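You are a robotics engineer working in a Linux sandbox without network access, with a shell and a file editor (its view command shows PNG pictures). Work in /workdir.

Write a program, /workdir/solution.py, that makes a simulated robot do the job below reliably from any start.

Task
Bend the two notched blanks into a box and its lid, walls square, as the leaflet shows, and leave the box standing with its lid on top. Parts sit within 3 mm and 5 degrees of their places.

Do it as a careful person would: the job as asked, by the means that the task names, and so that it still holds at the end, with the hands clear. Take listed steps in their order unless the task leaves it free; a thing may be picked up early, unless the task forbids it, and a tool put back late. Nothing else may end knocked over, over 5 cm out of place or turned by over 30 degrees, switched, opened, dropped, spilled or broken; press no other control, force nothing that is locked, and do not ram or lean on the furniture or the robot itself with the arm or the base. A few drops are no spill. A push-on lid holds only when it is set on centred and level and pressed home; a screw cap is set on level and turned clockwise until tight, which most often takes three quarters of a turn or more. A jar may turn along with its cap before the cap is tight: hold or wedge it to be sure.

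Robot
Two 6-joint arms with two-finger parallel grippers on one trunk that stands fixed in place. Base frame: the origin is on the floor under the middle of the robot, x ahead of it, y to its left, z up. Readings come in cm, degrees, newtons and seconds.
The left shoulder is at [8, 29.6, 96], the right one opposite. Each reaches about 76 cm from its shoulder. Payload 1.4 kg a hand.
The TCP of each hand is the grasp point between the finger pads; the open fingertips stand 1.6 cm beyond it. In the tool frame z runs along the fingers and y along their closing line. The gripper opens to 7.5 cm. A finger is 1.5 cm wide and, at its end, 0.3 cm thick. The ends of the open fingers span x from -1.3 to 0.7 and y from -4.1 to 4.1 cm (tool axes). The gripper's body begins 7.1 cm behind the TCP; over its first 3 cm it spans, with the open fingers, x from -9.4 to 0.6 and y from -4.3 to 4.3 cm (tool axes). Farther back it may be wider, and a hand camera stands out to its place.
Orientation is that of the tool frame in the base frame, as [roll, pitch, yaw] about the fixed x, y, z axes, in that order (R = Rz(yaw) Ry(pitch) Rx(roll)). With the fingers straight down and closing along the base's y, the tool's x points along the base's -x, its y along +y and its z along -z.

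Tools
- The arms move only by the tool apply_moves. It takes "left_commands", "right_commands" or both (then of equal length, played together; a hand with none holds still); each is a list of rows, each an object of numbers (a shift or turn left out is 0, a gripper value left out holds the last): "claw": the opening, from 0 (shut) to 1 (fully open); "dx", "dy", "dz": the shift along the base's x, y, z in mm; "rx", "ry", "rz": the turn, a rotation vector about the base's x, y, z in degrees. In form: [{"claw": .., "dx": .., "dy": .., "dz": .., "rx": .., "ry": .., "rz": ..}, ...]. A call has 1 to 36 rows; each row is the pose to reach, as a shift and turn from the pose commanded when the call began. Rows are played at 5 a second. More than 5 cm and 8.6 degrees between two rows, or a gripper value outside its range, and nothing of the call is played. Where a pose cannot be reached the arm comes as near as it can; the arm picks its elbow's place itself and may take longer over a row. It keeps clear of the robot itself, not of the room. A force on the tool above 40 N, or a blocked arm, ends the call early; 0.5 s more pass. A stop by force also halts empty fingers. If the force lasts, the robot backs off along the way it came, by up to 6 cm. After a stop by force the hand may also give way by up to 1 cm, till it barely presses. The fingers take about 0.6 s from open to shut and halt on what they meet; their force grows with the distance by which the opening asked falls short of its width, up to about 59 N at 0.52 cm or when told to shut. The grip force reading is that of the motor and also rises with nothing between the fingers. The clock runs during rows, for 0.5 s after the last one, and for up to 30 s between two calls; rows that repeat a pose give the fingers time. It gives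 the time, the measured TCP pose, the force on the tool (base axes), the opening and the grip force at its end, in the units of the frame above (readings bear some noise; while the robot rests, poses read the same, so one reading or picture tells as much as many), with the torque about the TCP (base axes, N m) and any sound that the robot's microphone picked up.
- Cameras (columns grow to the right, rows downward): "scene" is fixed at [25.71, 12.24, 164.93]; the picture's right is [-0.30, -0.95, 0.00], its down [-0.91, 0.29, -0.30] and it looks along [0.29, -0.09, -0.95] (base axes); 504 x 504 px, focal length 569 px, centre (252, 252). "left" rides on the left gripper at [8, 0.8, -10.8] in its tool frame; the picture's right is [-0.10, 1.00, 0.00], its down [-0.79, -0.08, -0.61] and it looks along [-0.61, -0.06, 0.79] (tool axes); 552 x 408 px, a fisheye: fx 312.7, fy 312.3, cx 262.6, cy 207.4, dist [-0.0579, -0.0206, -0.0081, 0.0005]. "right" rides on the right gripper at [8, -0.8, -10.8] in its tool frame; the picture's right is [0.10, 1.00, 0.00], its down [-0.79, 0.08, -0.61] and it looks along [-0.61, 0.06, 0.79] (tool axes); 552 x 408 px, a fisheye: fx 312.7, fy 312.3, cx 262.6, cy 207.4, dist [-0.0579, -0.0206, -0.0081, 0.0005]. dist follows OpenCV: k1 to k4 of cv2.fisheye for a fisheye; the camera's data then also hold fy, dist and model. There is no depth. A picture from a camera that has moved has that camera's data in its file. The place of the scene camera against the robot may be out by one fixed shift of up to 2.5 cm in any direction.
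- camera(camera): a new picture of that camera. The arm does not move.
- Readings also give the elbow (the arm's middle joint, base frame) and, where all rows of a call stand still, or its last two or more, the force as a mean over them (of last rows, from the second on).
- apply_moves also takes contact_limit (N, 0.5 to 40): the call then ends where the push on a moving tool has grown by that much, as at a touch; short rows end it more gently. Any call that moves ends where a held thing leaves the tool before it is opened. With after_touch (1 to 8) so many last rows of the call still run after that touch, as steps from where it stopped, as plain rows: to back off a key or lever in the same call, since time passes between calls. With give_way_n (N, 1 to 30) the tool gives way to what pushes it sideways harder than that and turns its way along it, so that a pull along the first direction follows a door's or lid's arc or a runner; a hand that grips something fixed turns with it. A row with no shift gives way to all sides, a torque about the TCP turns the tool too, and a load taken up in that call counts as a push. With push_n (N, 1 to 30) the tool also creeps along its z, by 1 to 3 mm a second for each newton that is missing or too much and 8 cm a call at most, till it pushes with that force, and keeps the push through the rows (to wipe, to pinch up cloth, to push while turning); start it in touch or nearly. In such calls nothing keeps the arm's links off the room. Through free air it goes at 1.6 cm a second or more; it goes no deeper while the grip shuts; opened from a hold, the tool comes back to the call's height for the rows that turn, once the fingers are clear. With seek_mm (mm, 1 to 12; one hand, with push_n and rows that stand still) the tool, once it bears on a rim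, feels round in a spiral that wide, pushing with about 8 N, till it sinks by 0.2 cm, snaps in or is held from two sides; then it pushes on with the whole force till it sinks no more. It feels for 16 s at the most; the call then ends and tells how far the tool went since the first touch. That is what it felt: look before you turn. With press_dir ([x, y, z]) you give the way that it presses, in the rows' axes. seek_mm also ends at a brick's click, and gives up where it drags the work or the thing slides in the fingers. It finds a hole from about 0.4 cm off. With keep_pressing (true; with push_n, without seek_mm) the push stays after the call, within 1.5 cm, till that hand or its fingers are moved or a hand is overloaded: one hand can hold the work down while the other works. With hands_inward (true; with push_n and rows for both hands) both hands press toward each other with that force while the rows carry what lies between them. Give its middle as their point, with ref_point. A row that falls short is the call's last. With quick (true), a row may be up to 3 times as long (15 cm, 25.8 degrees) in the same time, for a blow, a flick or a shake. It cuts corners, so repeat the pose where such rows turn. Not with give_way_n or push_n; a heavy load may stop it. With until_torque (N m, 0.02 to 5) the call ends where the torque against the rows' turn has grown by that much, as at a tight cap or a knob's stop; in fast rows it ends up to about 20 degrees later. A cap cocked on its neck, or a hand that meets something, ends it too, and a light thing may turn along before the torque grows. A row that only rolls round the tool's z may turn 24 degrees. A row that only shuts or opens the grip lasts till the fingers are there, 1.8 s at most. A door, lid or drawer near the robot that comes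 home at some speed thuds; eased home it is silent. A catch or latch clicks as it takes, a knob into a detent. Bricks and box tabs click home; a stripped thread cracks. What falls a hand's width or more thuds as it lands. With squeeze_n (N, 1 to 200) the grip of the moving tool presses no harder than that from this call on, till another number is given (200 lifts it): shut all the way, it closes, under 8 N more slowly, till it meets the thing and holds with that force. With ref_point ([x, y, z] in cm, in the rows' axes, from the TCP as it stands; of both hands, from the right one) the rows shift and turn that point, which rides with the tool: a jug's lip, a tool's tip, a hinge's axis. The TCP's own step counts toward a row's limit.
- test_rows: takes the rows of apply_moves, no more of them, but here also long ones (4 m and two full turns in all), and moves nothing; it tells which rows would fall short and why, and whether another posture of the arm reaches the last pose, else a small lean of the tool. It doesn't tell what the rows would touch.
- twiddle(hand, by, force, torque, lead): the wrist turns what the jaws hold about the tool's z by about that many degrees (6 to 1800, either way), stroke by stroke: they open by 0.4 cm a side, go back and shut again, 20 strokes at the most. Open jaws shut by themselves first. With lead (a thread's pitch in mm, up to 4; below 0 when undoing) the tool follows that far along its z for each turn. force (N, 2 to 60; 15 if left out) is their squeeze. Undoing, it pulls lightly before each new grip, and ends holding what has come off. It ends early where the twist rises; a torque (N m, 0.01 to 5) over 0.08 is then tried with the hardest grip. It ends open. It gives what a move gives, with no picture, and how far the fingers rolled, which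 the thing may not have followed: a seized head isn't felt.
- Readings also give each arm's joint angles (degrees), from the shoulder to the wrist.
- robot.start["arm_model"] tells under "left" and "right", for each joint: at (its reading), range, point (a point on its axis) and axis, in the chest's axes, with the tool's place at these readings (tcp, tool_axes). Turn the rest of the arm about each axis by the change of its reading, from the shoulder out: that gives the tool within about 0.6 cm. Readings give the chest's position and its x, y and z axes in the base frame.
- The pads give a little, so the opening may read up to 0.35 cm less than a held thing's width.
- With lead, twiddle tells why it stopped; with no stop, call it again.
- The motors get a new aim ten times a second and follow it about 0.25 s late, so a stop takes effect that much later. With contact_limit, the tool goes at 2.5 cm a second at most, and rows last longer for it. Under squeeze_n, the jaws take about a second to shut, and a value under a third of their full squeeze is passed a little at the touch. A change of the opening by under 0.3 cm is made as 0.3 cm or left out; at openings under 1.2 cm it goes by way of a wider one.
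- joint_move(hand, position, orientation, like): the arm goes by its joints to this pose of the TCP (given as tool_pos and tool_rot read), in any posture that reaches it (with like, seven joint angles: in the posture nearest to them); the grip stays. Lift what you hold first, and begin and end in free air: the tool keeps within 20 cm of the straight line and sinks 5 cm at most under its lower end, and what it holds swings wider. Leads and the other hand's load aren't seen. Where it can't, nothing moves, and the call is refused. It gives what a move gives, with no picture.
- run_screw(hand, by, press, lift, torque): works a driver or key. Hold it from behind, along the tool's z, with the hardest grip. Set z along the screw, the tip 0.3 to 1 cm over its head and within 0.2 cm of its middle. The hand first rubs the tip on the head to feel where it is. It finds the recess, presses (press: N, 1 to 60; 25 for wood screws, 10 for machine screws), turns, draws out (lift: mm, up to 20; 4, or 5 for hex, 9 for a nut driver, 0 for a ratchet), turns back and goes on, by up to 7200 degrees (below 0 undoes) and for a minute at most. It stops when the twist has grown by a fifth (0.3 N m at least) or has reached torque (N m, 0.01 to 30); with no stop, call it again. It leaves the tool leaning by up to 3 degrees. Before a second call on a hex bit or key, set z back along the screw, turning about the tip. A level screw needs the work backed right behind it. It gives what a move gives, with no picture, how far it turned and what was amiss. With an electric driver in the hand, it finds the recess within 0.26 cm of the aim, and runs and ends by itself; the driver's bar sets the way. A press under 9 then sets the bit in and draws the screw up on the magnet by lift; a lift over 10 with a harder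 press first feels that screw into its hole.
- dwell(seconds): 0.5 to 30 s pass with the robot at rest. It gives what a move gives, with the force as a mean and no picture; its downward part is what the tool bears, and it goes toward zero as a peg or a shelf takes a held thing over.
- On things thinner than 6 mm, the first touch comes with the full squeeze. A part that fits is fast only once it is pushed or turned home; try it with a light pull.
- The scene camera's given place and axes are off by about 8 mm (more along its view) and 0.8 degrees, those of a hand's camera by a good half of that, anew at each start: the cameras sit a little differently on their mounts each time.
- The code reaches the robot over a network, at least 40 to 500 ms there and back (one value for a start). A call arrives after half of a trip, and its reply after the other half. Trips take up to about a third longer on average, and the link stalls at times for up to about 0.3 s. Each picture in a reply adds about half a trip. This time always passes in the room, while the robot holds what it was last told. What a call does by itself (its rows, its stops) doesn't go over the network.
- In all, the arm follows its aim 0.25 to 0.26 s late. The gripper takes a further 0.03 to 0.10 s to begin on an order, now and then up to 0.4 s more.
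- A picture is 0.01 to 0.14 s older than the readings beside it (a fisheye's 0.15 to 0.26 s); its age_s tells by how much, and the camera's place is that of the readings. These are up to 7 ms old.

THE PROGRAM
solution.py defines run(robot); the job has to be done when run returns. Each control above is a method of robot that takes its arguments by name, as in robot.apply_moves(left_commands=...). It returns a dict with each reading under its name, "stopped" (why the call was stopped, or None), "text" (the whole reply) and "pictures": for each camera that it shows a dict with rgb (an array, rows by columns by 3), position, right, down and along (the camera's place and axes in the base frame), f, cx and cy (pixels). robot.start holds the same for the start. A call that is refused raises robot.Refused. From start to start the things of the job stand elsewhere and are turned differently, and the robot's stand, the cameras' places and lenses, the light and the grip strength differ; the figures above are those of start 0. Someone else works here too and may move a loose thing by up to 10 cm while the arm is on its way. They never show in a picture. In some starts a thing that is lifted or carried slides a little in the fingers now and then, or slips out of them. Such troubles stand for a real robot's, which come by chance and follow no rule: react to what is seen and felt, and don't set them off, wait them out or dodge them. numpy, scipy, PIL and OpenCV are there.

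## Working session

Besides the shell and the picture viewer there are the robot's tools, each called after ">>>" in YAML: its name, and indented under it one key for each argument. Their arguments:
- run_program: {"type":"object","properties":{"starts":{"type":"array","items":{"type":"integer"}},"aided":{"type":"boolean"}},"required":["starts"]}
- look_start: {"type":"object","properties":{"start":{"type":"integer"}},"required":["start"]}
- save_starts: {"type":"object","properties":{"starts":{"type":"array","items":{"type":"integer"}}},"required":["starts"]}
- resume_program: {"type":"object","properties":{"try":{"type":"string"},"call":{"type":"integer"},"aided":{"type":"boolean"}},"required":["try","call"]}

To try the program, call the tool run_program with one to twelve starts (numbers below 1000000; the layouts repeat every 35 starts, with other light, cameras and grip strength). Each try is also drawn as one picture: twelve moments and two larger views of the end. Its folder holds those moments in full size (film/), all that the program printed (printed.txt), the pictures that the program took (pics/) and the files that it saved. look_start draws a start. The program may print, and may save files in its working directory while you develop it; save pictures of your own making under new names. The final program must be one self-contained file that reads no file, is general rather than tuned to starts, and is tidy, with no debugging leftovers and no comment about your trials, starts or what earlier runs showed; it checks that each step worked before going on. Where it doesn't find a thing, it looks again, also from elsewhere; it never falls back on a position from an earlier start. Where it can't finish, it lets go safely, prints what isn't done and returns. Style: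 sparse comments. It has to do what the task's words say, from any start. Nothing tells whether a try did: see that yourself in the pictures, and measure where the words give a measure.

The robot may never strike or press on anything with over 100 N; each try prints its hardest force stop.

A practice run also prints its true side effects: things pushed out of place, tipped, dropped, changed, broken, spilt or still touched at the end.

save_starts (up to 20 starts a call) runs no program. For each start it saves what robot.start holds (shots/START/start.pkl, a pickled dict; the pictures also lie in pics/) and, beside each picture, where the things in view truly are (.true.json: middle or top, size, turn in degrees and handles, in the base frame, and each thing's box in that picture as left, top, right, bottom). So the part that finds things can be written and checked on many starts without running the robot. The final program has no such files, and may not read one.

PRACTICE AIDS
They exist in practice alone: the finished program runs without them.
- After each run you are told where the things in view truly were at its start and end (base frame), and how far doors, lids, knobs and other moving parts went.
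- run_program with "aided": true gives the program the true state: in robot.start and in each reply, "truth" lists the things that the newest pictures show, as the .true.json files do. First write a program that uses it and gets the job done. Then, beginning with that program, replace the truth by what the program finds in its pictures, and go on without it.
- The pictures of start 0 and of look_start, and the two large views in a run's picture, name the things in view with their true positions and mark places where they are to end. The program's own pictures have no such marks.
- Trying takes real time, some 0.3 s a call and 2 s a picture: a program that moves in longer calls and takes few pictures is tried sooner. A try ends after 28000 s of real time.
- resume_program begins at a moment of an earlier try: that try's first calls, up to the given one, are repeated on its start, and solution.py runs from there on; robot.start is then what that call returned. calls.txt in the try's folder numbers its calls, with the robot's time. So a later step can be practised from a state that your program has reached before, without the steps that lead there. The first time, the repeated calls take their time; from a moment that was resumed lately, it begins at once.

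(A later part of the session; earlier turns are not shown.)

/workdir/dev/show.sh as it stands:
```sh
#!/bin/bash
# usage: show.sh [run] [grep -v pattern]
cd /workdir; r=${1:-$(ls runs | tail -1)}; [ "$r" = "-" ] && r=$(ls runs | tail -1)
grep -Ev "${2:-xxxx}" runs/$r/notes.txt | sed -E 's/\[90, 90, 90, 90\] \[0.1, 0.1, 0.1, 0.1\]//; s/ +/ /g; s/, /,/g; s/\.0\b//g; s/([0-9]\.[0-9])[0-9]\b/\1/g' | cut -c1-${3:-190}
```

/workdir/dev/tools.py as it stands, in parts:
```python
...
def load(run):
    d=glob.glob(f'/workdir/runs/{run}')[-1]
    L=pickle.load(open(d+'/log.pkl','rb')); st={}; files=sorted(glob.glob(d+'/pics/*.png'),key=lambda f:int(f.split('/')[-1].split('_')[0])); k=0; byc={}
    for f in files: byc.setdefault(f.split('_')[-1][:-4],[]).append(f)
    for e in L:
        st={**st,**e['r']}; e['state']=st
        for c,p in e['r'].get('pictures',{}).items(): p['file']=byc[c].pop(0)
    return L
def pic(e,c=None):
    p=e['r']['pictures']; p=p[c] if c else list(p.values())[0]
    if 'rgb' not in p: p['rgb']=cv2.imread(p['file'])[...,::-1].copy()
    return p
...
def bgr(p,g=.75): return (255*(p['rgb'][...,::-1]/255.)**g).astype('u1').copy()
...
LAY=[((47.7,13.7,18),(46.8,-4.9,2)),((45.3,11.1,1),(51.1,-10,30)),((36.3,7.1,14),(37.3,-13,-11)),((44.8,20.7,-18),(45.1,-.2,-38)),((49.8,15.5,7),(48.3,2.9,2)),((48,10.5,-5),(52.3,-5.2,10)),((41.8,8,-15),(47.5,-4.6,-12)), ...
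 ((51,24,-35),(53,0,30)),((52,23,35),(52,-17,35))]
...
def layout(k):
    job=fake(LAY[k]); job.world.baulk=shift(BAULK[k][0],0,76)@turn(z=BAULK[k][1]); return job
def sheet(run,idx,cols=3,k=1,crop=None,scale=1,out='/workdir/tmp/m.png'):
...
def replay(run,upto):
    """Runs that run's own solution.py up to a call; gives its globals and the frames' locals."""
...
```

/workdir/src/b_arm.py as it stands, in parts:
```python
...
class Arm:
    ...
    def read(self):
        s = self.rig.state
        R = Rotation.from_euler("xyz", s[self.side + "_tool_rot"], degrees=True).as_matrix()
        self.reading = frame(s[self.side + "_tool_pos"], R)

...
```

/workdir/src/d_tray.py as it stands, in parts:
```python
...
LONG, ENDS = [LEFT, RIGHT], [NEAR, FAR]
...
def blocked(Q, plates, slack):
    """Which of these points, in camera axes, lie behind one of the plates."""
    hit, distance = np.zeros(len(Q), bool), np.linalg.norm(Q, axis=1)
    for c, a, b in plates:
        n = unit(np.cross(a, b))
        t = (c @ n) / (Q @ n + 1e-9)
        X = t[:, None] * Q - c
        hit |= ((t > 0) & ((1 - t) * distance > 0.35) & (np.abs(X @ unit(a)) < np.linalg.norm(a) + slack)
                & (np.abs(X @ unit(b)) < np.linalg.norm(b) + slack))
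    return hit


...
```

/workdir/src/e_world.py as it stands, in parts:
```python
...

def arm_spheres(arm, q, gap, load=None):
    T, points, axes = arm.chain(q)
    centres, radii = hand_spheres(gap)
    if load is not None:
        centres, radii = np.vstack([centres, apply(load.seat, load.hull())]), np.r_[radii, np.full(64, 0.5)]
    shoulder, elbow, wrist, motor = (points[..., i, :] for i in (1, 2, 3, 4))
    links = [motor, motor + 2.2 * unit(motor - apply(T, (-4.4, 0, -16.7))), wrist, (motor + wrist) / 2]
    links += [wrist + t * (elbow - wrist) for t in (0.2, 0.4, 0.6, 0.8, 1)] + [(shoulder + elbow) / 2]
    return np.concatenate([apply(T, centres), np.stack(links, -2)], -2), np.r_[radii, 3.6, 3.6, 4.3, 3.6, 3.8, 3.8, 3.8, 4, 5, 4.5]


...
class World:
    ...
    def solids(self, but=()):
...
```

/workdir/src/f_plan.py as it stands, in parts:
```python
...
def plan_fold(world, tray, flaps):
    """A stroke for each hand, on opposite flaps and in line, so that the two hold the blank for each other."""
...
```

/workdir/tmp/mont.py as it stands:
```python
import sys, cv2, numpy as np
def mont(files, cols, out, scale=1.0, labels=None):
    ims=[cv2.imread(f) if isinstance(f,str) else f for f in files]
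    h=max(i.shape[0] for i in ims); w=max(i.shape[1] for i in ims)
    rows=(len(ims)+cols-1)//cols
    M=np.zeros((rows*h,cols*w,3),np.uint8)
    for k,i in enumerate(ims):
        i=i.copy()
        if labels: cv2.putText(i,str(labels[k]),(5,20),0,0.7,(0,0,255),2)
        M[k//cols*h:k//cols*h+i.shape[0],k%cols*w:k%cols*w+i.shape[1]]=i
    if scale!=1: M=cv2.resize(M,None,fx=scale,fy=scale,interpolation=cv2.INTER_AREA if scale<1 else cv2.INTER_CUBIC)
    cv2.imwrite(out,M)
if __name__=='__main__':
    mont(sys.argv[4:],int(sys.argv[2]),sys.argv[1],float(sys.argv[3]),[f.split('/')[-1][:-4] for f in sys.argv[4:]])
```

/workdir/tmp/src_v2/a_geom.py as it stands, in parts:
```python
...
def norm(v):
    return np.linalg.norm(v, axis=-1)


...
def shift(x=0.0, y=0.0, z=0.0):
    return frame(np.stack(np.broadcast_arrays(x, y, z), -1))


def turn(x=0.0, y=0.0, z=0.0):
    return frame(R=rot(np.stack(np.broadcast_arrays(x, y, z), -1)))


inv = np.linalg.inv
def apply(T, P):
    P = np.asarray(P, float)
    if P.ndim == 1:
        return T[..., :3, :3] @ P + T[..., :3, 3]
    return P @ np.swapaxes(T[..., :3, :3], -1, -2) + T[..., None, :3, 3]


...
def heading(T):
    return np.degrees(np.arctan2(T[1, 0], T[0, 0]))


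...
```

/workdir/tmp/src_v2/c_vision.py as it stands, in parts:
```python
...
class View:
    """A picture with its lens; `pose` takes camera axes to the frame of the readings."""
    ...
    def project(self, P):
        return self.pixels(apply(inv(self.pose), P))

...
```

```bash
cd /workdir && ls runs | tail -2 && dev/show.sh 030_start1 "  see|mount|baulk| at |cheapest" 170
```

```text
029_start1
030_start1
[14] box [45.5 9.7 80.1] 0.8 [-0. 0. 0. -0.]
[14] plan box [3.3 3.5 5.2] 1 [-11.1,-5.6,1.6,0.6,2.8,0] N 16/18 m 30 3 [15.5,-7.1,5.9,0.5,2.7,0] N 17/18 m 30
[51] bent True [-0. 61. -0. 62.] [0. 0.2] [-0.4 0.0]
[61] bear 1.8 [1.0 0.9] [ 1.2 -0.4 17.5] 
[62] squeezed 541 56.7 [-1.1 0.6 13.4] 
[65] plan box [3.9 2.6 4.1] 0 [-29.4,-6.2,-90.5,0.2,2.8,0] N 7/7 m 20 2 [3.5,-17.9,106.7,0.3,2.9,0] N 5/7 m 30
[108] home 3.7 
[109] home 0.1 
[112] bent True [67. 89. 91. 90.] [-0. 0.2] [ 0.0 -0.4 ]
[122] formed box [67. 88.8 88.6 90.3] 
[122] lid [ 51.3 -11.0 78.9] 29.8 [-0. 0. -0. 0.]
[122] plan lid [6.1 6.3 7.5] 1 [-21.1,-7.1,-6.1,0.5,1.8,0] N 25/29 m 22 3 [20.6,-25.9,-36.6,0.1,1.8,0] N 26/30 m 30
[172] bent True [0 52.9 0 66.1] [51.4 -12 79] 29 180 [51.5 -12 77.5] [-0. 62. -0. 64.] [0.2 0.2 ] [-0.4 0.1]
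[182] bear 1.5 [0.8 0.7] [-2.5 -1.7 11.9 ] [0 52.9 0 66.1] [51.4 -12 79.1] 29 178 [51.5 -12 77.5]
[183] squeezed 587 55.3 [-0.5 -0.3 11.9] [0 88.8 0 88.9] [51.4 -12 79] 29 180 [51.5 -12 77.5]
[186] plan lid [5.6 3.5 4.9] 0 [-31.6,-10.2,1.6,0,1.6,1.6] N 13/12 m 18 2 [-6.4,-12.1,-93.8,0.4,1.7,1.6] N 11/12 m 30
[261] bent False [46. 88. 47. 90.] [0.8 0. ] [-0.3 -0.0]
[279] bent False [45.1 88.8 41.6 88.9] [51.6 -12 79] 29 180 [51.5 -12 77.5] [38. 88. 44. 90.] [ 0.7 -0.2] [-0.1 -0.0]
[312] bent False [45.3 88.8 78.8 88.9] [51.7 -11.9 79] 29 180 [51.8 -11.8 77.5] [42. 88. 73. 90.] [ 0.8 -1. ] [0.6 0.3]
[312] plan lid [6.1 3.6 9.8] 0 [-41.6,-11.8,-59.9,0.2,1.9,1.6] N 10/11 m 16 2 [12.5,-13.3,90.5,0.4,1.7,1.6] N 11/12 m 30
[339] home 8.2 [77.9 88.8 87.3 88.9] [51.8 -11.8 79.1] 29 179 [51.8 -11.8 77.5]
[340] home 5.2 [78 88.8 89.5 88.9] [51.8 -11.8 79.1] 29 179 [51.8 -11.8 77.5]
[341] home 2.3 [78.1 88.8 89.6 88.9] [51.8 -11.8 79.1] 29 179 [51.8 -11.8 77.5]
[342] home -1.1 [78.2 88.8 89.7 88.9] [52 -11.8 79.1] 29 179 [51.9 -11.8 77.5]
[345] bent True [78.3 88.8 90.1 88.9] [51.9 -11.8 79] 29 180 [51.9 -11.7 77.5] [80. 88. 91. 89.] [-0.8 -0.7] [ 0.1 -0.0]
[355] formed lid [73.1 87.9 87.6 89.1] [78.3 88.8 90.1 88.9] [51.9 -11.8 79] 29 180 [51.9 -11.7 77.5]
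[355] lid on? -4.9 0.2 [78.3 88.8 90.1 88.9] [51.9 -11.8 79] 29 180 [51.9 -11.7 77.5]
[363] grasp 548 15.2 [-0.4 0.3 1.1] [67.6 89.2 90.9 90.6] [45.8 9.6 80.5] 0 179 [45.8 9.6 78.2]
[365] picked 2.1 [ 0.3 -0.1 -1.9] [67.6 89.3 90.9 90.7] [44.7 9.6 86.2] 0 179 [45.8 9.6 78.2]
[366] travel left 3.0 4 0.4
[377] landed [-3.0 1.0 9.4] [ 0.2 0.0 0.0 -0.1 0.0 -0.3 ] [67.6 89.9 90.9 91.6] [45.9 21.5 79.6] -90 180 [45.8 9.6 78.2]
[378] square 0.0 16.6 [ 1.7 5.8 12.7] [ 2.8 -0.2 0.3 0.0 1.4 -0.0] [67.7 90 90.9 91.7] [46 20.6 79.6] -90 180 [45.8 9.6 78.2]
[379] square 6.0 16.6 [-1.0 9.7 9.1] [ 3.5 -0.3 0.2 0.1 1.1 -0.0] [72.9 90 90.8 91.7] [46 20.3 79.6] -90 180 [45.8 9.6 78.2]
[380] square 12.0 16.6 [ 1.4 11.3 7.3] [ 0.9 -0.4 0.0 0.1 0.1 -0.0] [90.1 90 90.8 91.8] [46 19.2 79.6] -90 180 [45.8 9.6 78.2]
[381] square 18.0 16.6 [ 1.9 7.0 -0.7] [-7.0 -0.3 -1.6 0.1 -2.7 0.1] [90.4 90.1 90.8 91.8] [45.9 16.5 79.9] -92 179 [45.6 6.9 78.2]
[382] square 24.0 16.6 [ 0.2 7.4 -2.0] [-11.6 -0.9 -2.6 0.2 -4.4 0.5] [90.5 90.1 90.8 91.9] [45.9 14.9 80.3] -93 179 [45.5 5.3 78.2]
[383] square 30.0 16.6 [ 1.1 7.5 -1.1] [-17.1 -1.4 -4.0 0.5 -6.4 1.4] [90.6 90.2 90.8 91.9] [46.1 13 81.3] -94 179 [45.5 3.4 78.2]
[384] square 36.0 16.6 [-0.9 7.2 -1.1] [-23.0 -1.8 -5.5 0.5 -8.2 2.1] [90.7 90.2 90.8 92] [46.1 11.3 82.3] -95 176 [45.3 1.8 78.2]
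[385] square 42.0 16.6 [2.3 8.2 0.2] [-29.3 -2.4 -7.3 0.5 -10.0 3.4] [90.8 90.2 90.8 92] [46 9.5 83.8] -96 166 [45.2 0.6 78.2]
[386] square 48.0 16.6 [-1.2 7.7 0.1] [-33.4 -3.1 -9.0 0.6 -11.4 4.5] [91.1 90.3 90.8 92.1] [45.9 8.3 84.9] -97 170 [45.1 -0.6 78.2]
[387] TROUBLE the far wall of the box is not square [91 90.3 90.8 92.1] [45.8 21.3 81.7] -91 179 [45.1 -0.6 78.2] | [78.3 88.8 90.1 -] [51.9 -11.8 79] 29 180 -
[393] box [30.7 35.9 95.7] 0.0 [77. 90. 89. 90.]
[393] lid [ 52.0 -10.7 79.1] 29.1 [74. 88. 88. 89.]
[393] lid on? -20.2 0.2 [78.3 88.8 90.1 88.9] [51.9 -11.8 79] 29 180 [51.9 -11.7 77.5]
[403] landed [-1.5 0.9 6.1] [ 0.1 0.0 0.0 -0.0 0.0 -0.2] [91 91 90.8 92.8] [45.9 20.9 79.6] -90 179 [45.1 -0.6 78.2]
[404] square 0.0 16.6 [-0.0 5.3 12.7] [ 1.8 -0.1 0.3 0. 1.0 -0.0] [91 91 90.8 92.8] [45.9 20.2 79.6] -89 180 [45.1 -0.6 78.2]
[405] square 6.0 16.6 [-1.7 0.8 1.3] [-2.4 0.2 -0.8 -0.0 -1. -0.0] [91 91 90.8 92.9] [45.8 18.2 79.6] -90 180 [45.1 -0.6 78.2]
[406] square 12.0 16.6 [ 1.8 -0.1 -0.2] [-8.1 0. -1.7 -0.1 -3.0 0.2] [91 91 90.8 92.9] [45.7 16.3 79.9] -91 177 [45.1 -0.6 78.2]
[407] square 18.0 16.6 [0.6 0.0 0.5] [-13.6 -0.3 -2.9 0. -4.9 0.8] [91 91.1 90.8 93] [45.7 14.5 80.6] -93 172 [45.1 -0.6 78.2]
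[408] square 24.0 16.6 [0.7 0.1 0.0] [-19.1 -0.9 -4.6 0.2 -6.9 1.6] [91 91.1 90.8 93] [45.9 12.7 81.4] -94 166 [45.1 -0.6 78.2]
[409] square 30.0 16.6 [-0.7 0.1 -0.1] [-24.3 -1.3 -6.3 0.2 -8.5 2.6] [91 91.1 90.8 93] [45.9 11.2 82.3] -96 161 [45.1 -0.6 78.2]
[410] square 36.0 16.6 [-1.0 0.0 -0.4] [-29.2 -1.5 -8.0 0.1 -10.3 3.7] [91 91.1 90.8 93] [45.7 9.6 83.4] -98 156 [45.1 -0.6 78.2]
[411] square 42.0 16.6 [0.8 0.3 0.0] [-34.4 -2.3 -9.8 0.0 -11.7 4.7] [91 91.2 90.8 93.1] [45.6 8.3 84.4] -101 151 [45.1 -0.6 78.2]
[412] square 48.0 16.6 [-2.3 0.2 -0.0] [-40.0 -2.1 -11.7 -0.0 -13.1 6.1] [91 91.2 90.8 93.1] [45.4 7 85.7] -103 146 [45.1 -0.6 78.2]
[413] TROUBLE the far wall of the box is not square [91 91.2 90.8 93.2] [45.8 20.7 81.8] -90 179 [45.1 -0.6 78.2] | [78.3 88.8 90.1 -] [51.9 -11.8 79] 29 180 [51.9 -11.7 
[419] box [30.6 35.9 95.8] -1.3 [80. 90. 89. 90.]
[419] lid [ 52.0 -10.7 79.1] 28.9 [74. 88. 88. 89.]
[419] lid on? -20.3 0.2 [78.3 88.8 90.1 88.9] [51.9 -11.8 79] 29 180 [51.9 -11.7 77.5]
[421] STOPPED stopped in row 20 (left hand): the held thing left the tool; the commanded pose is now the measured one
[421] TROUBLE the box slipped out of the left hand [91 91.5 90.9 93.5] [44.4 22 78.7] -88 89 [45.1 -0.6 78.2] | [78.3 88.8 90.1 -] [51.9 -11.8 79] 29 180 [51.9 -11.7 77.5
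[440] box [45.0 0.2 80.0] -6.0 [86. 89. 89. 87.]
[440] lid [ 51.8 -11. 79.1] 29.1 [74. 88. 88. 89.]
[440] lid on? -4.5 0.2 [78.3 88.8 90.1 88.9] [51.9 -11.8 79] 29 180 [51.9 -11.7 77.5]
[445] TROUBLE lost sight of the box [91 92.3 90.9 93.5] [44 1.8 82] -6 77 [45.1 -0.7 78.2] | [78.3 88.8 90.1 88.9] [51.9 -11.8 79] 29 180 [51.9 -11.7 77.5]
[455] box [45.2 -0.0 80.0] -5.8 [86. 90. 89. 87.]
[455] lid [ 51.9 -11.3 79.2] 28.6 [74. 88. 87. 89.]
[455] lid on? -4.4 0.2 [78.3 88.8 90.1 88.9] [51.9 -11.8 79] 29 180 [51.9 -11.7 77.5]
[457] STOPPED stopped in row 7 (left hand): the held thing left the tool; the commanded pose is now the measured one
[457] TROUBLE the left arm was stopped on its way [91 92.3 90.9 93.5] [44.8 8.7 76] -24 0 [45.1 -0.7 78.2] | [78.3 88.8 90.1 88.9] [51.9 -11.8 79] 29 180 [51.9 -11.7 77.5
[468] box [45.2 -0.3 80.1] -5.5 [87. 90. 89. 87.]
[468] lid [ 52.0 -11.5 79.2] 28.6 [74. 88. 87. 89.]
[468] lid on? -4.4 0.2 [78.3 88.8 90.1 88.9] [51.9 -11.8 79] 29 180 [51.9 -11.7 77.5]
[474] felt box False [91 92.3 90.9 93.5] [44.8 8.7 76] -24 0 [45.1 -0.7 78.2]
[483] grasp 521 17.5 [1.2 1.4 0.4] [91 92.3 90.9 93.5] [44.8 8.7 76] -24 0 [45.1 -0.7 78.2]
[485] TROUBLE the right hand missed the box [91 92.3 90.9 93.5] [44.8 8.7 76] -24 0 [45.1 -0.7 78.2] | [78.3 88.8 90.1 88.9] [51.9 -11.8 79] 29 180 [51.9 -11.7 77.5]
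[495] box [45.3 -0.2 80.1] -5.7 [87. 90. 89. 87.]
[495] lid [ 52.0 -11.5 79.2] 28.8 [74. 88. 87. 89.]
[495] lid on? -4.4 0.2 [78.3 88.8 90.1 88.9] [51.9 -11.8 79] 29 180 [51.9 -11.7 77.5]
[504] grasp 521 9.4 [ 0.0 -0.2 -0.1] [91 92.3 90.9 93.5] [44.8 8.7 76] -24 0 [45.1 -0.7 78.2]
[506] TROUBLE the right hand missed the box [91 92.3 90.9 93.5] [44.8 8.7 76] -24 0 [45.1 -0.7 78.2] | [78.3 88.8 90.1 88.9] [51.9 -11.8 79] 29 180 [51.9 -11.7 77.5]
[516] box [45.3 -0.2 80.1] -5.7 [88. 90. 89. 87.]
[516] lid [ 52.1 -11.4 79.2] 29.0 [74. 88. 87. 89.]
[516] lid on? -4.4 0.2 [78.3 88.8 90.1 88.9] [51.9 -11.8 79] 29 180 [51.9 -11.7 77.5]
[526] grasp 521 18.2 [-1.5 -1.4 -0.1] [91 92.3 90.9 93.5] [44.8 8.7 76] -24 0 [45.1 -0.7 78.2]
[528] TROUBLE the right hand missed the box [91 92.3 90.9 93.5] [44.8 8.7 76] -24 0 [45.1 -0.7 78.2] | [78.3 88.8 90.1 88.9] [51.9 -11.8 79] 29 180 [51.9 -11.7 77.5]
[538] box [45.3 -0.1 80.2] -5.7 [88. 90. 89. 87.]
[538] lid [ 52.1 -11.4 79.3] 28.5 [74. 88. 87. 89.]
[538] lid on? -4.4 0.2 [78.3 88.8 90.1 88.9] [51.9 -11.8 79] 29 180 [51.9 -11.7 77.5]
[548] grasp 521 18.2 [1.0 1.1 0.5] [91 92.3 90.9 93.5] [44.8 8.7 76] -24 0 [45.1 -0.7 78.2]
[550] TROUBLE the right hand missed the box [91 92.3 90.9 93.5] [44.8 8.7 76] -24 0 [45.1 -0.7 78.2] | [78.3 88.8 90.1 88.9] [51.9 -11.8 79] 29 180 [51.9 -11.7 77.5]
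[560] box [45.2 -0.5 80.3] -6.2 [89. 90. 89. 87.]
[560] lid [ 51.9 -11.3 79.3] 29.0 [75. 88. 87. 89.]
[560] lid on? -4.5 0.2 [78.3 88.8 90.1 88.9] [51.9 -11.8 79] 29 180 [51.9 -11.7 77.5]
[572] grasp 525 11.2 [ 1.2 1.1 -0.0] [91 92.3 90.9 93.5] [44.8 8.7 76] -24 0 [45.1 -0.7 78.2]
[573] STOPPED stopped in row 16 (right hand): the held thing left the tool; the commanded pose is now the measured one
[573] TROUBLE the box slipped out of the right hand [91 92.3 90.9 93.5] [44.8 8.7 76] -24 0 [44.7 -1 78.2] | [78.3 88.8 90.1 88.9] [51.9 -11.8 79] 29 180 [51.9 -11.7 77.5
```

View /workdir/runs/030_start1/film.png

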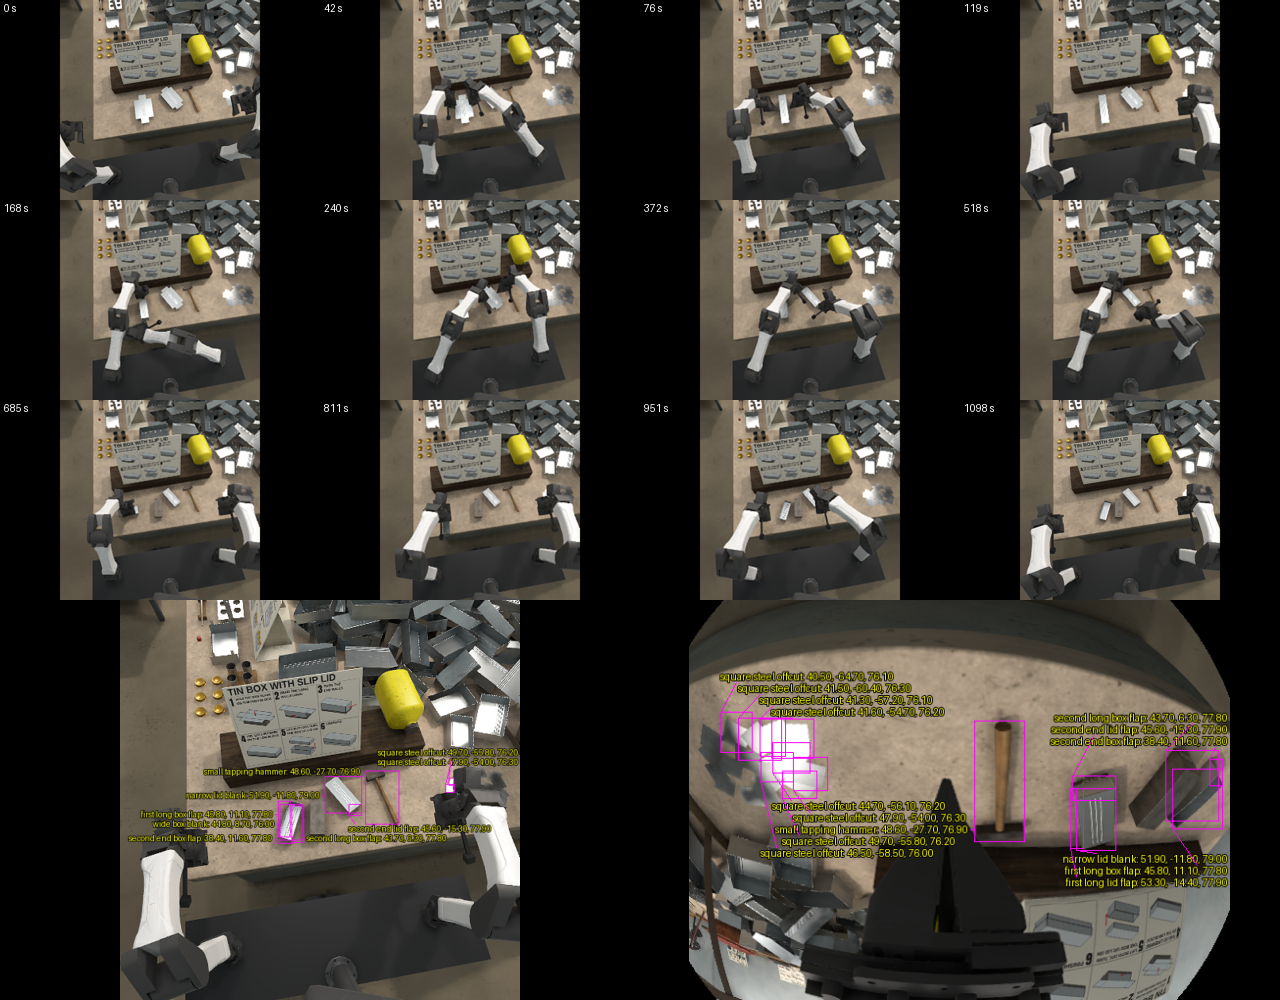

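```bash
cd /workdir && cat > tmp/q.py <<'F'
exec(open('dev/tools.py').read())
L=load('030_start1')
for i in list(range(413,424))+[445,446,447]:
    e=L[i]; s=e['state']; T={t['name']:t for t in e['r'].get('truth',[])}; b=T.get('wide box blank',{})
    print(i,e['name'],len(e['kw'].get('left_commands',[])),s['left_tool_pos'],s['left_tool_rot'],s['left_finger_gap'],s['left_force'],b.get('centre'),b.get('yaw'),b.get('tilt'))
print([ (k,v) for k,v in L[421]['r'].items() if k not in('truth','text') and not k.startswith(('left','right','chest'))])
print(T.get('box forming block'))
F
python3 tmp/q.py; dev/show.sh 030_start1 "  see|cheapest" 120 | awk -F'[][]' '$2>=186 && $2<=345' | grep -E " l at" | cut -c1-75 | head -24
```

```text
413 apply_moves 14 [46.11, 20.77, 81.07] [174.8, 26.5, 88.7] 5.38 [0.3, 0.2, -1.7] [45.8, 20.7, 81.8] -90.0 179
414 apply_moves 6 [46.24, 20.82, 83.9] [175.0, 26.5, 88.8] 5.38 [1.0, -0.8, -0.5] [46.0, 20.8, 84.7] -89.0 179
415 apply_moves 20 [31.38, 35.44, 94.8] [-179.5, 16.5, 178.7] 5.38 [1.9, 0.8, 0.1] [31.8, 35.1, 95.5] -2.0 167
416 apply_moves 0 [31.36, 35.44, 94.79] [-179.5, 16.4, 178.7] 5.38 [1.1, -0.4, 0.6] [31.8, 35.1, 95.5] -2.0 167
417 camera 0 [31.36, 35.44, 94.79] [-179.5, 16.4, 178.7] 5.38 [1.1, -0.4, 0.6] [31.8, 35.1, 95.5] -2.0 167
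418 apply_moves 0 [31.35, 35.44, 94.78] [-179.5, 16.4, 178.7] 5.38 [1.4, -0.1, -0.6] [31.8, 35.1, 95.5] -2.0 167
419 camera 0 [31.35, 35.44, 94.78] [-179.5, 16.4, 178.7] 5.38 [1.4, -0.1, -0.6] [31.8, 35.1, 95.5] -2.0 167
420 apply_moves 0 [31.34, 35.44, 94.78] [-179.5, 16.4, 178.7] 5.35 [0.8, -0.6, -1.5] [31.8, 35.1, 95.5] -2.0 167
421 apply_moves 20 [46.38, 20.68, 81.65] [174.5, 26.3, 88.8] 3.63 [-0.6, 0.1, 0.5] [44.4, 22.0, 78.7] -88.0 89
422 apply_moves 6 [46.21, 20.61, 84.41] [174.6, 26.3, 88.8] 3.6 [0.8, 0.4, -1.3] [44.2, 22.0, 81.4] -88.0 89
423 apply_moves 20 [31.45, 35.4, 94.84] [-179.4, 16.5, 178.7] 3.6 [1.6, 0.7, 0.5] [29.9, 33.3, 92.2] -1.0 91
445 camera 0 [45.07, 1.21, 85.22] [177.6, 18.0, 172.7] 3.53 [4.4, 3.8, -0.1] [44.0, 1.8, 82.0] -6.0 77
446 apply_moves 6 [45.25, 1.68, 87.93] [176.3, 17.8, 172.5] 3.53 [-0.2, -0.5, -1.9] [44.1, 1.9, 84.7] -6.0 76
447 apply_moves 18 [31.14, 35.29, 94.92] [-179.9, 15.9, 179.4] 3.53 [-1.0, -0.1, -1.3] [29.7, 33.6, 92.0] -1.0 83
[('stopped', 'stopped in row 20 (left hand): the held thing left the tool; the commanded pose is now the measured one'), ('time_s', 733.1), ('stops so far', '1, the hardest at 45 N'), ('stopped in row 20 (left hand)', 'the held thing left the tool; the commanded pose is now the measured one'), ('pictures', {})]
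None
[203] l at -0.3 r 1.5 hold 0.6 [-0. -0.1] F [ 1. -2. 8.] | [-1. 88. -2. 90.
[206] l at 0.1 r 1.5 hold 0.6 [-0. -0.] F [ 2. -2. 14.] | [-0. 88. 9. 90.]
[209] l at -0.0 r 1.5 hold 0.7 [-0. -0.] F [ 1. 3. 15.] | [ 0. 88. 9. 90.]
[212] l at 2.2 r 1.5 hold 0.6 [-0. -0.] F [ 1. 1. 18.] | [ 1. 88. 10. 90.]
[215] l at 8.5 r 1.5 hold 0.7 [-0. -0.] F [-0. -0. 20.] | [ 9. 88. 9. 90.]
[218] l at 9.8 r 1.5 hold 0.7 [-0.1 -0. ] F [-0. 2. 23.] | [11. 88. 20. 90.
[221] l at 12.4 r 1.5 hold 0.7 [-0.1 -0. ] F [-3. 2. 24.] | [13. 88. 20. 90
[224] l at 14.4 r 1.5 hold 0.7 [-0.1 -0. ] F [-2. 2. 22.] | [15. 88. 26. 90
[227] l at 14.2 r 1.5 hold 0.7 [-0.1 -0. ] F [-4. 4. 21.] | [15. 88. 27. 90
[230] l at 15.2 r 1.5 hold 0.7 [-0.1 -0. ] F [-3. 3. 25.] | [16. 88. 27. 90
[233] l at 16.3 r 1.4 hold 0.8 [-0.1 -0. ] F [-6. 6. 22.] | [18. 88. 28. 90
[236] l at 17.9 r 1.5 hold 0.9 [-0.1 -0. ] F [-4. 3. 23.] | [19. 88. 28. 90
[239] l at 18.0 r 1.4 hold 0.9 [-0.1 -0. ] F [-4. 3. 22.] | [19. 88. 29. 90
[242] l at 19.7 r 1.4 hold 0.9 [-0.1 -0. ] F [-4. 1. 22.] | [21. 88. 29. 90
[245] l at 20.8 r 1.4 hold 0.9 [-0.1 0. ] F [-7. 6. 23.] | [22. 88. 29. 90.
[248] l at 25.4 r 1.4 hold 0.9 [-0.2 0. ] F [-8. 5. 23.] | [26. 88. 30. 90.
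[251] l at 31.3 r 1.2 hold 1.1 [-0.3 0. ] F [-8. 4. 24.] | [32. 88. 38. 90.
[254] l at 39.2 r 1.2 hold 1.2 [-0.4 0. ] F [-9. 4. 23.] | [40. 88. 40. 90.
[257] l at 43.4 r 1.1 hold 1.3 [-0.5 0.1] F [-11. 6. 24.] | [44. 88. 43. 90
[260] l at 45.5 r 1.3 hold 1.1 [-0.3 -0. ] F [-16. 10. 21.] | [48. 88. 43. 
[278] l at 37.7 r 0.9 hold 0.9 [-0.7 0.5] F [-13. 3. 14.] | [45. 88. 42. 90
[295] l at 38.8 r 1.4 hold 1.0 [-0.1 0.3] F [-12. 4. 14.] | [40. 88. 43. 90
[298] l at 40.3 r 1.3 hold 0.8 [-0.2 0.6] F [-13. 8. 16.] | [48. 88. 43. 90
[301] l at 43.2 r 1.5 hold 0.8 [-0.1 0.6] F [-14. 9. 19.] | [45. 88. 44. 90
```

```bash
cd /workdir && ls runs/030_start1/film; cat > tmp/q.py <<'F'
exec(open('dev/tools.py').read())
L=load('030_start1')
for i in range(201,262,3):
    s=L[i]['state']; print(i,s['time_s'],s['left_tool_pos'],s['left_tool_rot'],np.round(s.get('left_mean force',s['left_force']),0),s['left_moment'],np.delete(s['left_joint angles'],2))
sheet(L,[202,214,235,259],cols=2,k=1,scale=1.4)
F
python3 tmp/q.py
```

```text
00_0s.png
01_42s.png
02_76s.png
03_119s.png
04_168s.png
05_240s.png
06_372s.png
07_518s.png
08_685s.png
09_811s.png
10_951s.png
11_1098s.png
201 347.4 [58.15, -6.13, 81.52] [-144.4, 9.4, -146.8] [ 2. -1.  8.] [-0.03, -0.01, 0.05] [28.9 67.6 46.2 30.5 81.1 62. ]
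204 350.5 [57.94, -6.23, 81.3] [-144.1, 9.2, -147.0] [ 3. -1. 14.] [0.18, -0.17, 0.1] [29.  67.2 47.9 29.1 80.7 62.1]
207 353.7 [57.8, -6.33, 81.15] [-144.2, 9.1, -147.2] [-0.  3. 15.] [0.07, -0.2, 0.17] [29.1 67.2 48.1 28.9 80.7 62. ]
210 356.7 [57.7, -6.31, 81.0] [-144.6, 9.1, -147.2] [ 1.  2. 18.] [0.27, -0.26, 0.16] [29.2 67.5 47.6 29.5 80.9 62. ]
213 359.7 [57.51, -6.31, 80.6] [-145.3, 9.3, -147.3] [ 2.  1. 20.] [0.45, -0.46, 0.27] [29.5 67.7 47.9 29.6 81.5 61.9]
216 362.8 [57.35, -6.51, 80.47] [-145.4, 9.2, -147.4] [ 2.  4. 23.] [0.71, -0.64, 0.49] [29.7 67.8 47.9 29.6 81.5 62. ]
219 365.9 [57.37, -6.48, 80.4] [-145.6, 9.4, -147.3] [ 1.  3. 24.] [0.71, -0.78, 0.58] [29.7 67.9 47.7 29.7 81.8 62. ]
222 368.9 [57.35, -6.49, 80.44] [-145.0, 9.8, -147.3] [ 3.  3. 22.] [0.73, -0.61, 0.37] [29.7 67.  49.7 27.9 81.9 61.9]
225 372.1 [57.35, -6.48, 80.44] [-145.0, 9.9, -147.4] [-1.  4. 22.] [0.68, -0.74, 0.57] [29.7 67.  49.8 27.8 81.8 61.8]
228 375.3 [57.29, -6.51, 80.3] [-145.3, 9.7, -147.3] [ 2.  4. 25.] [0.85, -0.75, 0.52] [29.8 67.3 49.2 28.4 82.  62. ]
231 378.4 [57.34, -6.52, 80.35] [-145.4, 9.7, -147.2] [-2.  5. 23.] [0.82, -1.03, 0.77] [29.8 67.5 48.7 28.8 82.1 62.1]
234 381.6 [57.26, -6.54, 80.31] [-145.0, 10.0, -147.3] [ 2.  4. 23.] [0.81, -0.65, 0.43] [29.9 66.8 50.4 27.2 82.  61.9]
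237 384.7 [57.3, -6.52, 80.34] [-145.2, 9.9, -147.2] [ 1.  4. 22.] [0.86, -0.81, 0.63] [29.8 67.1 49.7 27.9 82.1 62. ]
240 387.8 [57.24, -6.58, 80.29] [-145.3, 9.9, -147.2] [ 3.  3. 22.] [0.79, -0.8, 0.58] [29.9 67.1 49.6 28.1 82.2 62.1]
243 391.0 [57.22, -6.59, 80.2] [-145.5, 9.7, -147.2] [-1.  6. 24.] [0.91, -1.2, 0.85] [30.  67.4 49.3 28.3 82.2 62.2]
246 394.1 [57.06, -6.63, 80.03] [-145.6, 9.5, -147.4] [-0.  6. 24.] [0.92, -1.11, 0.78] [30.  67.5 49.4 28.4 82.1 62.2]
249 397.2 [56.78, -6.83, 80.03] [-145.6, 8.8, -147.9] [ 3.  6. 24.] [0.94, -0.97, 0.74] [30.1 67.5 49.4 28.6 81.3 62.2]
252 400.4 [56.62, -6.96, 79.89] [-145.0, 8.8, -148.0] [ 4.  8. 24.] [0.9, -1.15, 0.8] [30.3 66.9 51.3 26.9 81.1 62.3]
255 403.5 [56.44, -7.13, 79.75] [-145.4, 8.2, -147.9] [ 4. 10. 24.] [0.84, -1.21, 0.91] [30.4 67.5 50.1 28.  80.9 62.7]
258 406.7 [56.41, -7.01, 79.33] [-146.5, 7.3, -147.8] [-2. 10. 26.] [1.11, -1.76, 1.35] [30.3 68.9 47.8 30.2 80.8 63.1]
261 411.6 [58.14, -6.74, 82.17] [-144.9, 9.4, -145.7] [-2.  1. -1.] [-0.01, -0.05, 0.01] [29.7 68.4 43.  33.1 82.5 63.4]
```

View /workdir/tmp/m.png

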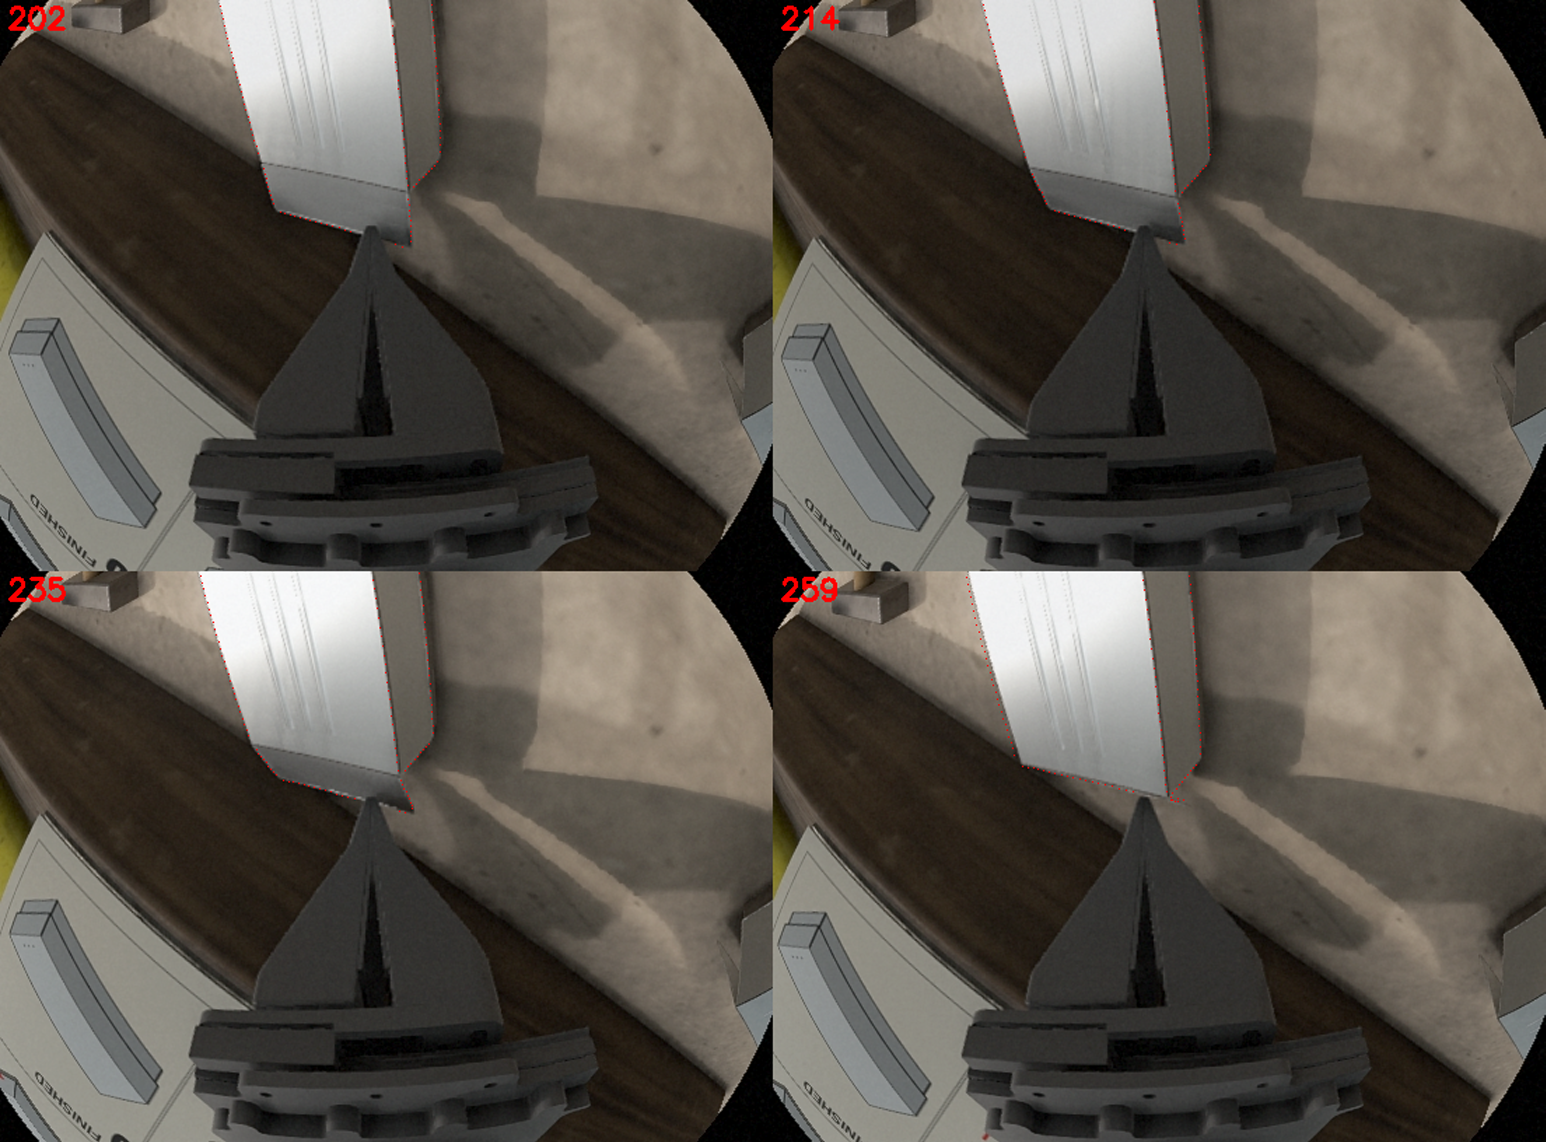

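```bash
cd /workdir && cat > tmp/q.py <<'F'
exec(open('dev/tools.py').read())
G,F=replay('030_start1',215)
job=F['stroke']['self']; w=job.world; a=job.left
print('baulk',w.baulk[:3,3],heading(w.baulk),'bench',w.bench)
P,r=G['arm_spheres'](a,a.joints,0)
S=w.solids([w.lid])
d=np.array([G['distance'](P,[s])-r for s in S])
for k in np.argsort(d.min(0))[:5]: print(k,P[k],apply(inv(a.pose),P[k]),r[k],d[:,k].argmin(),d[:,k].min())
print(G['apart']((P[None],r),G['arm_spheres'](job.right,job.right.joints,0)))
pickle.dump((a.pose,w.baulk,w.lid.pose),open('tmp/q.pkl','wb'))
L=load('030_start1'); v=View(pic(L[214])); K=L[214]['keep'][0]; v.pose=K['cam']; im=cv2.resize(bgr(pic(L[214]),.5),None,fx=2,fy=2)
for off,c in (((0,0),(0,0,255)),((0,9),(0,255,0)),((1.6,9),(255,0,0))):
    for u in v.project(apply(w.baulk,np.array([(off[0],y,off[1]) for y in np.arange(-30,15,.5)]))): cv2.circle(im,tuple(int(x) for x in u*2),1,c,-1)
cv2.imwrite('tmp/m.png',im)
F
python3 tmp/q.py
```

```text
baulk [63.    0.   75.91] 3.9999999999426117 bench 75.92751750838733
44 [59.64  4.98 86.54] [-7.57  3.24 -8.09] 1.9 0 1.5219027313202522
42 [62.17  0.18 89.93] [-7.58 -3.16 -8.16] 1.9 1 1.8099025426331186
26 [61.   -1.57 84.47] [-4.8  -1.18 -3.42] 0.265 0 1.8416138077128505
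43 [60.9   2.58 88.23] [-7.58  0.04 -8.13] 1.9 0 1.9375944044348588
32 [61.31 -0.39 86.51] [-6.03 -1.47 -5.43] 0.365 0 1.978729232090821
[5.41]
```

View /workdir/tmp/m.png

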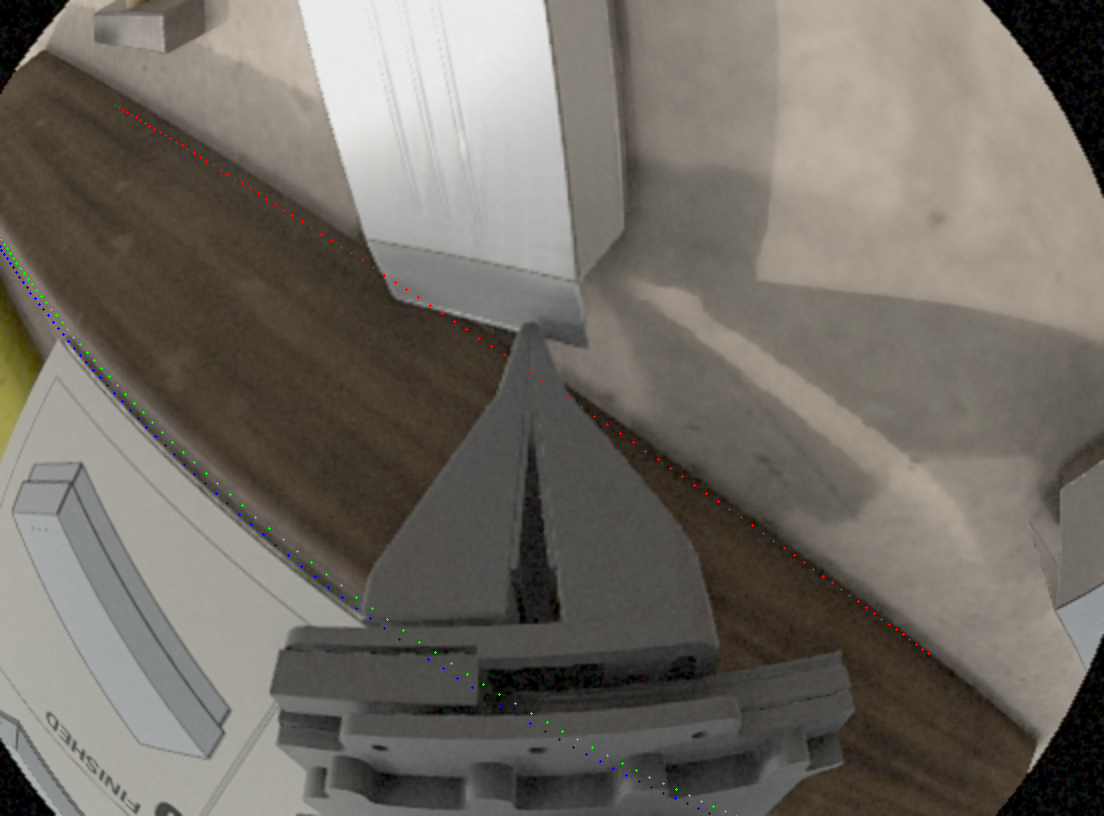

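```bash
cd /workdir && cat > tmp/q.py <<'F'
exec(open('dev/tools.py').read())
import json
for k in range(20):
    fs=glob.glob(f'shots/{k}/**/*scene*.true.json',recursive=True)
    if not fs: continue
    T=json.load(open(fs[0])); T=T if isinstance(T,list) else T.get('things',T)
    l=np.array(LAY[k][1][:2]); b=np.array(LAY[k][0][:2])
    near=[(t['name'][:12],(np.array(t['centre'][:2])-l).round(),t.get('size')) for t in T if 'centre' in t and not any(w in t['name'] for w in('flap','blank','block')) and min(norm(np.array(t['centre'][:2])-l),norm(np.array(t['centre'][:2])-b))<28]
    print(k,round(norm(l-b)),near[:3])
F
python3 tmp/q.py | cut -c1-200
cat > tmp/t5.py <<'F'
exec(open('dev/tools.py').read())
from multiprocessing import Pool
PUSHED_TO=(90,62,90,62)
def one(a):
    x,y,yaw=a; out=[]
    globals()['note']=lambda *a: out.append(a[2])
    job=layout(5); w=job.world; w.box.pose=shift(45,60,80.4); w.lid.pose=shift(x,y,79)@turn(z=yaw); w.baulk=shift(x+12,0,76); w.lid.angles[:]=(0,90,0,90)
    try: plan_fold(w,w.lid,ENDS); return '%.1f+%.1f'%tuple(out[0][:2])
    except Trouble: return 'FAIL'
with Pool(2) as p:
    for x,y in((52,-12),(52,20),(45,0),(33,-12),(36,15)):
        print(x,y,p.map(one,[(x,y,yaw) for yaw in(30,45,60,75,90,105,120,135,150)]))
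F
python3 tmp/t5.py
```

```text
14 23 []
18 17 [('small tappin', array([ -4., -27.]), [21.0, 7.5, 1.9])]
52 -12 ['10.0+3.4', '5.2+3.5', '3.8+3.3', '3.5+3.2', '3.5+3.2', '3.4+3.3', '3.6+3.7', '3.6+5.2', '3.6+9.6']
52 20 ['8.9+3.6', '4.6+3.6', '3.7+3.7', '3.4+3.5', '3.3+3.7', '3.3+3.8', '3.1+4.2', '3.4+5.6', '3.6+12.3']
45 0 ['10.4+3.7', '4.9+3.6', '4.0+3.3', '3.5+3.3', '3.4+3.2', '3.2+3.5', '3.5+3.8', '3.6+5.3', '3.5+13.8']
33 -12 ['9.9+5.3', '5.8+3.9', '3.9+3.6', '3.4+3.4', '3.3+3.5', '3.4+3.5', '3.4+4.3', '3.6+5.6', '3.5+14.3']
36 15 ['10.7+3.4', '5.2+3.6', '4.1+3.6', '3.5+3.4', '3.5+3.3', '3.4+3.4', '3.5+3.9', '3.6+5.9', '7.4+4.4']
```

```bash
cd /workdir && ls shots | tr '\n' ' '; ls -R shots/3 | head; cat > tmp/q.py <<'F'
exec(open('dev/tools.py').read())
import json
for k in range(20):
    seen={}
    for f in glob.glob(f'shots/{k}/**/*.true.json',recursive=True):
        T=json.load(open(f)); T=T if isinstance(T,list) else T.get('things',T)
        for t in T: seen[t['name']]=t
    l=np.array(LAY[k][1][:2]); b=np.array(LAY[k][0][:2])
    near=[(t['name'][-8:],(np.array(t['centre'][:2])-l).round(),t.get('yaw')) for t in seen.values() if 'centre' in t and not any(w in t['name'] for w in('flap','blank','block')) and min(norm(np.array(t['centre'][:2])-l),norm(np.array(t['centre'][:2])-b))<32]
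    print(k,round(norm(l-b)),len(seen),near[:3])
F
python3 tmp/q.py | cut -c1-200; sed -n '/def press_home/,/def fold/p' tmp/src_v1/g_job.py
```

```text
0 1 10 11 12 13 14 15 16 17 18 19 2 3 35 36 37 38 39 4 40 41 42 43 44 45 46 47 48 49 5 50 51 52 53 54 6 7 8 9 shots/3:
pics
start.pkl

shots/3/pics:
000_left.json
000_left.png
000_right.json
000_right.png
000_scene.json
0 19 0 []
1 22 0 []
2 20 0 []
3 21 0 []
4 13 0 []
5 16 0 []
6 14 0 []
7 20 0 []
8 20 0 []
9 24 0 []
10 18 0 []
11 14 0 []
12 13 0 []
13 13 0 []
14 23 8 []
15 16 0 []
16 17 0 []
17 21 0 []
18 17 11 [('g hammer', array([ -4., -27.]), -170.0)]
19 22 0 []
    def press_home(self, tray, pushes, force, touches):
        """Presses both end walls against the block, with more than the force that bends them."""
        wanted = {arm: min(1.2 * push.force_at(touches[arm].lever) + 3, 21) for arm, push in pushes.items()}
        self.press(pushes, dict.fromkeys(pushes, 90), force, rows=4)
        for _ in range(6):
            short = {arm: wanted[arm] - arm.force @ push.normal(90) for arm, push in pushes.items()}
            note('    home', [round(float(v)) for v in wanted.values()], [round(float(v)) for v in short.values()], told(tray))  # dev
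            if max(short.values()) < 0.5:
                break
            extra = {arm: arm.yielding(arm.joints, -np.clip(short[arm] + 1, 0, 3) * push.normal(93)) for arm, push in pushes.items()}
            if not self.rig.move({arm: [arm.chain(arm.solve(arm.aim)[0] + extra[arm])[0]] for arm in pushes}, rows=2):
                break
        return {arm: touch.angle for arm, touch in self.follow(tray, pushes).items()}

    def fold(self, tray, flaps):
```

```bash
cd /workdir && cat > tmp/q.py <<'F'
exec(open('dev/tools.py').read())
ims=[]
for k in range(20):
    s=pickle.load(open(f'shots/{k}/start.pkl','rb')); p=s['pictures']['scene']; v=View(p)
    c=(np.array(LAY[k][0][:2])+LAY[k][1][:2])/2
    X,Y=np.meshgrid(np.arange(22,-26,-.25),np.arange(34,-42,-.25),indexing='ij')
    u=v.project(np.stack([X+c[0],Y+c[1],X*0+77],-1)).astype('f4')
    ims.append(cv2.remap(bgr(p,.9),u[...,0],u[...,1],cv2.INTER_LINEAR))
mont(ims,5,'tmp/m.png',1,[str(i) for i in range(20)])
F
python3 tmp/q.py
```

```text
(no output)
```

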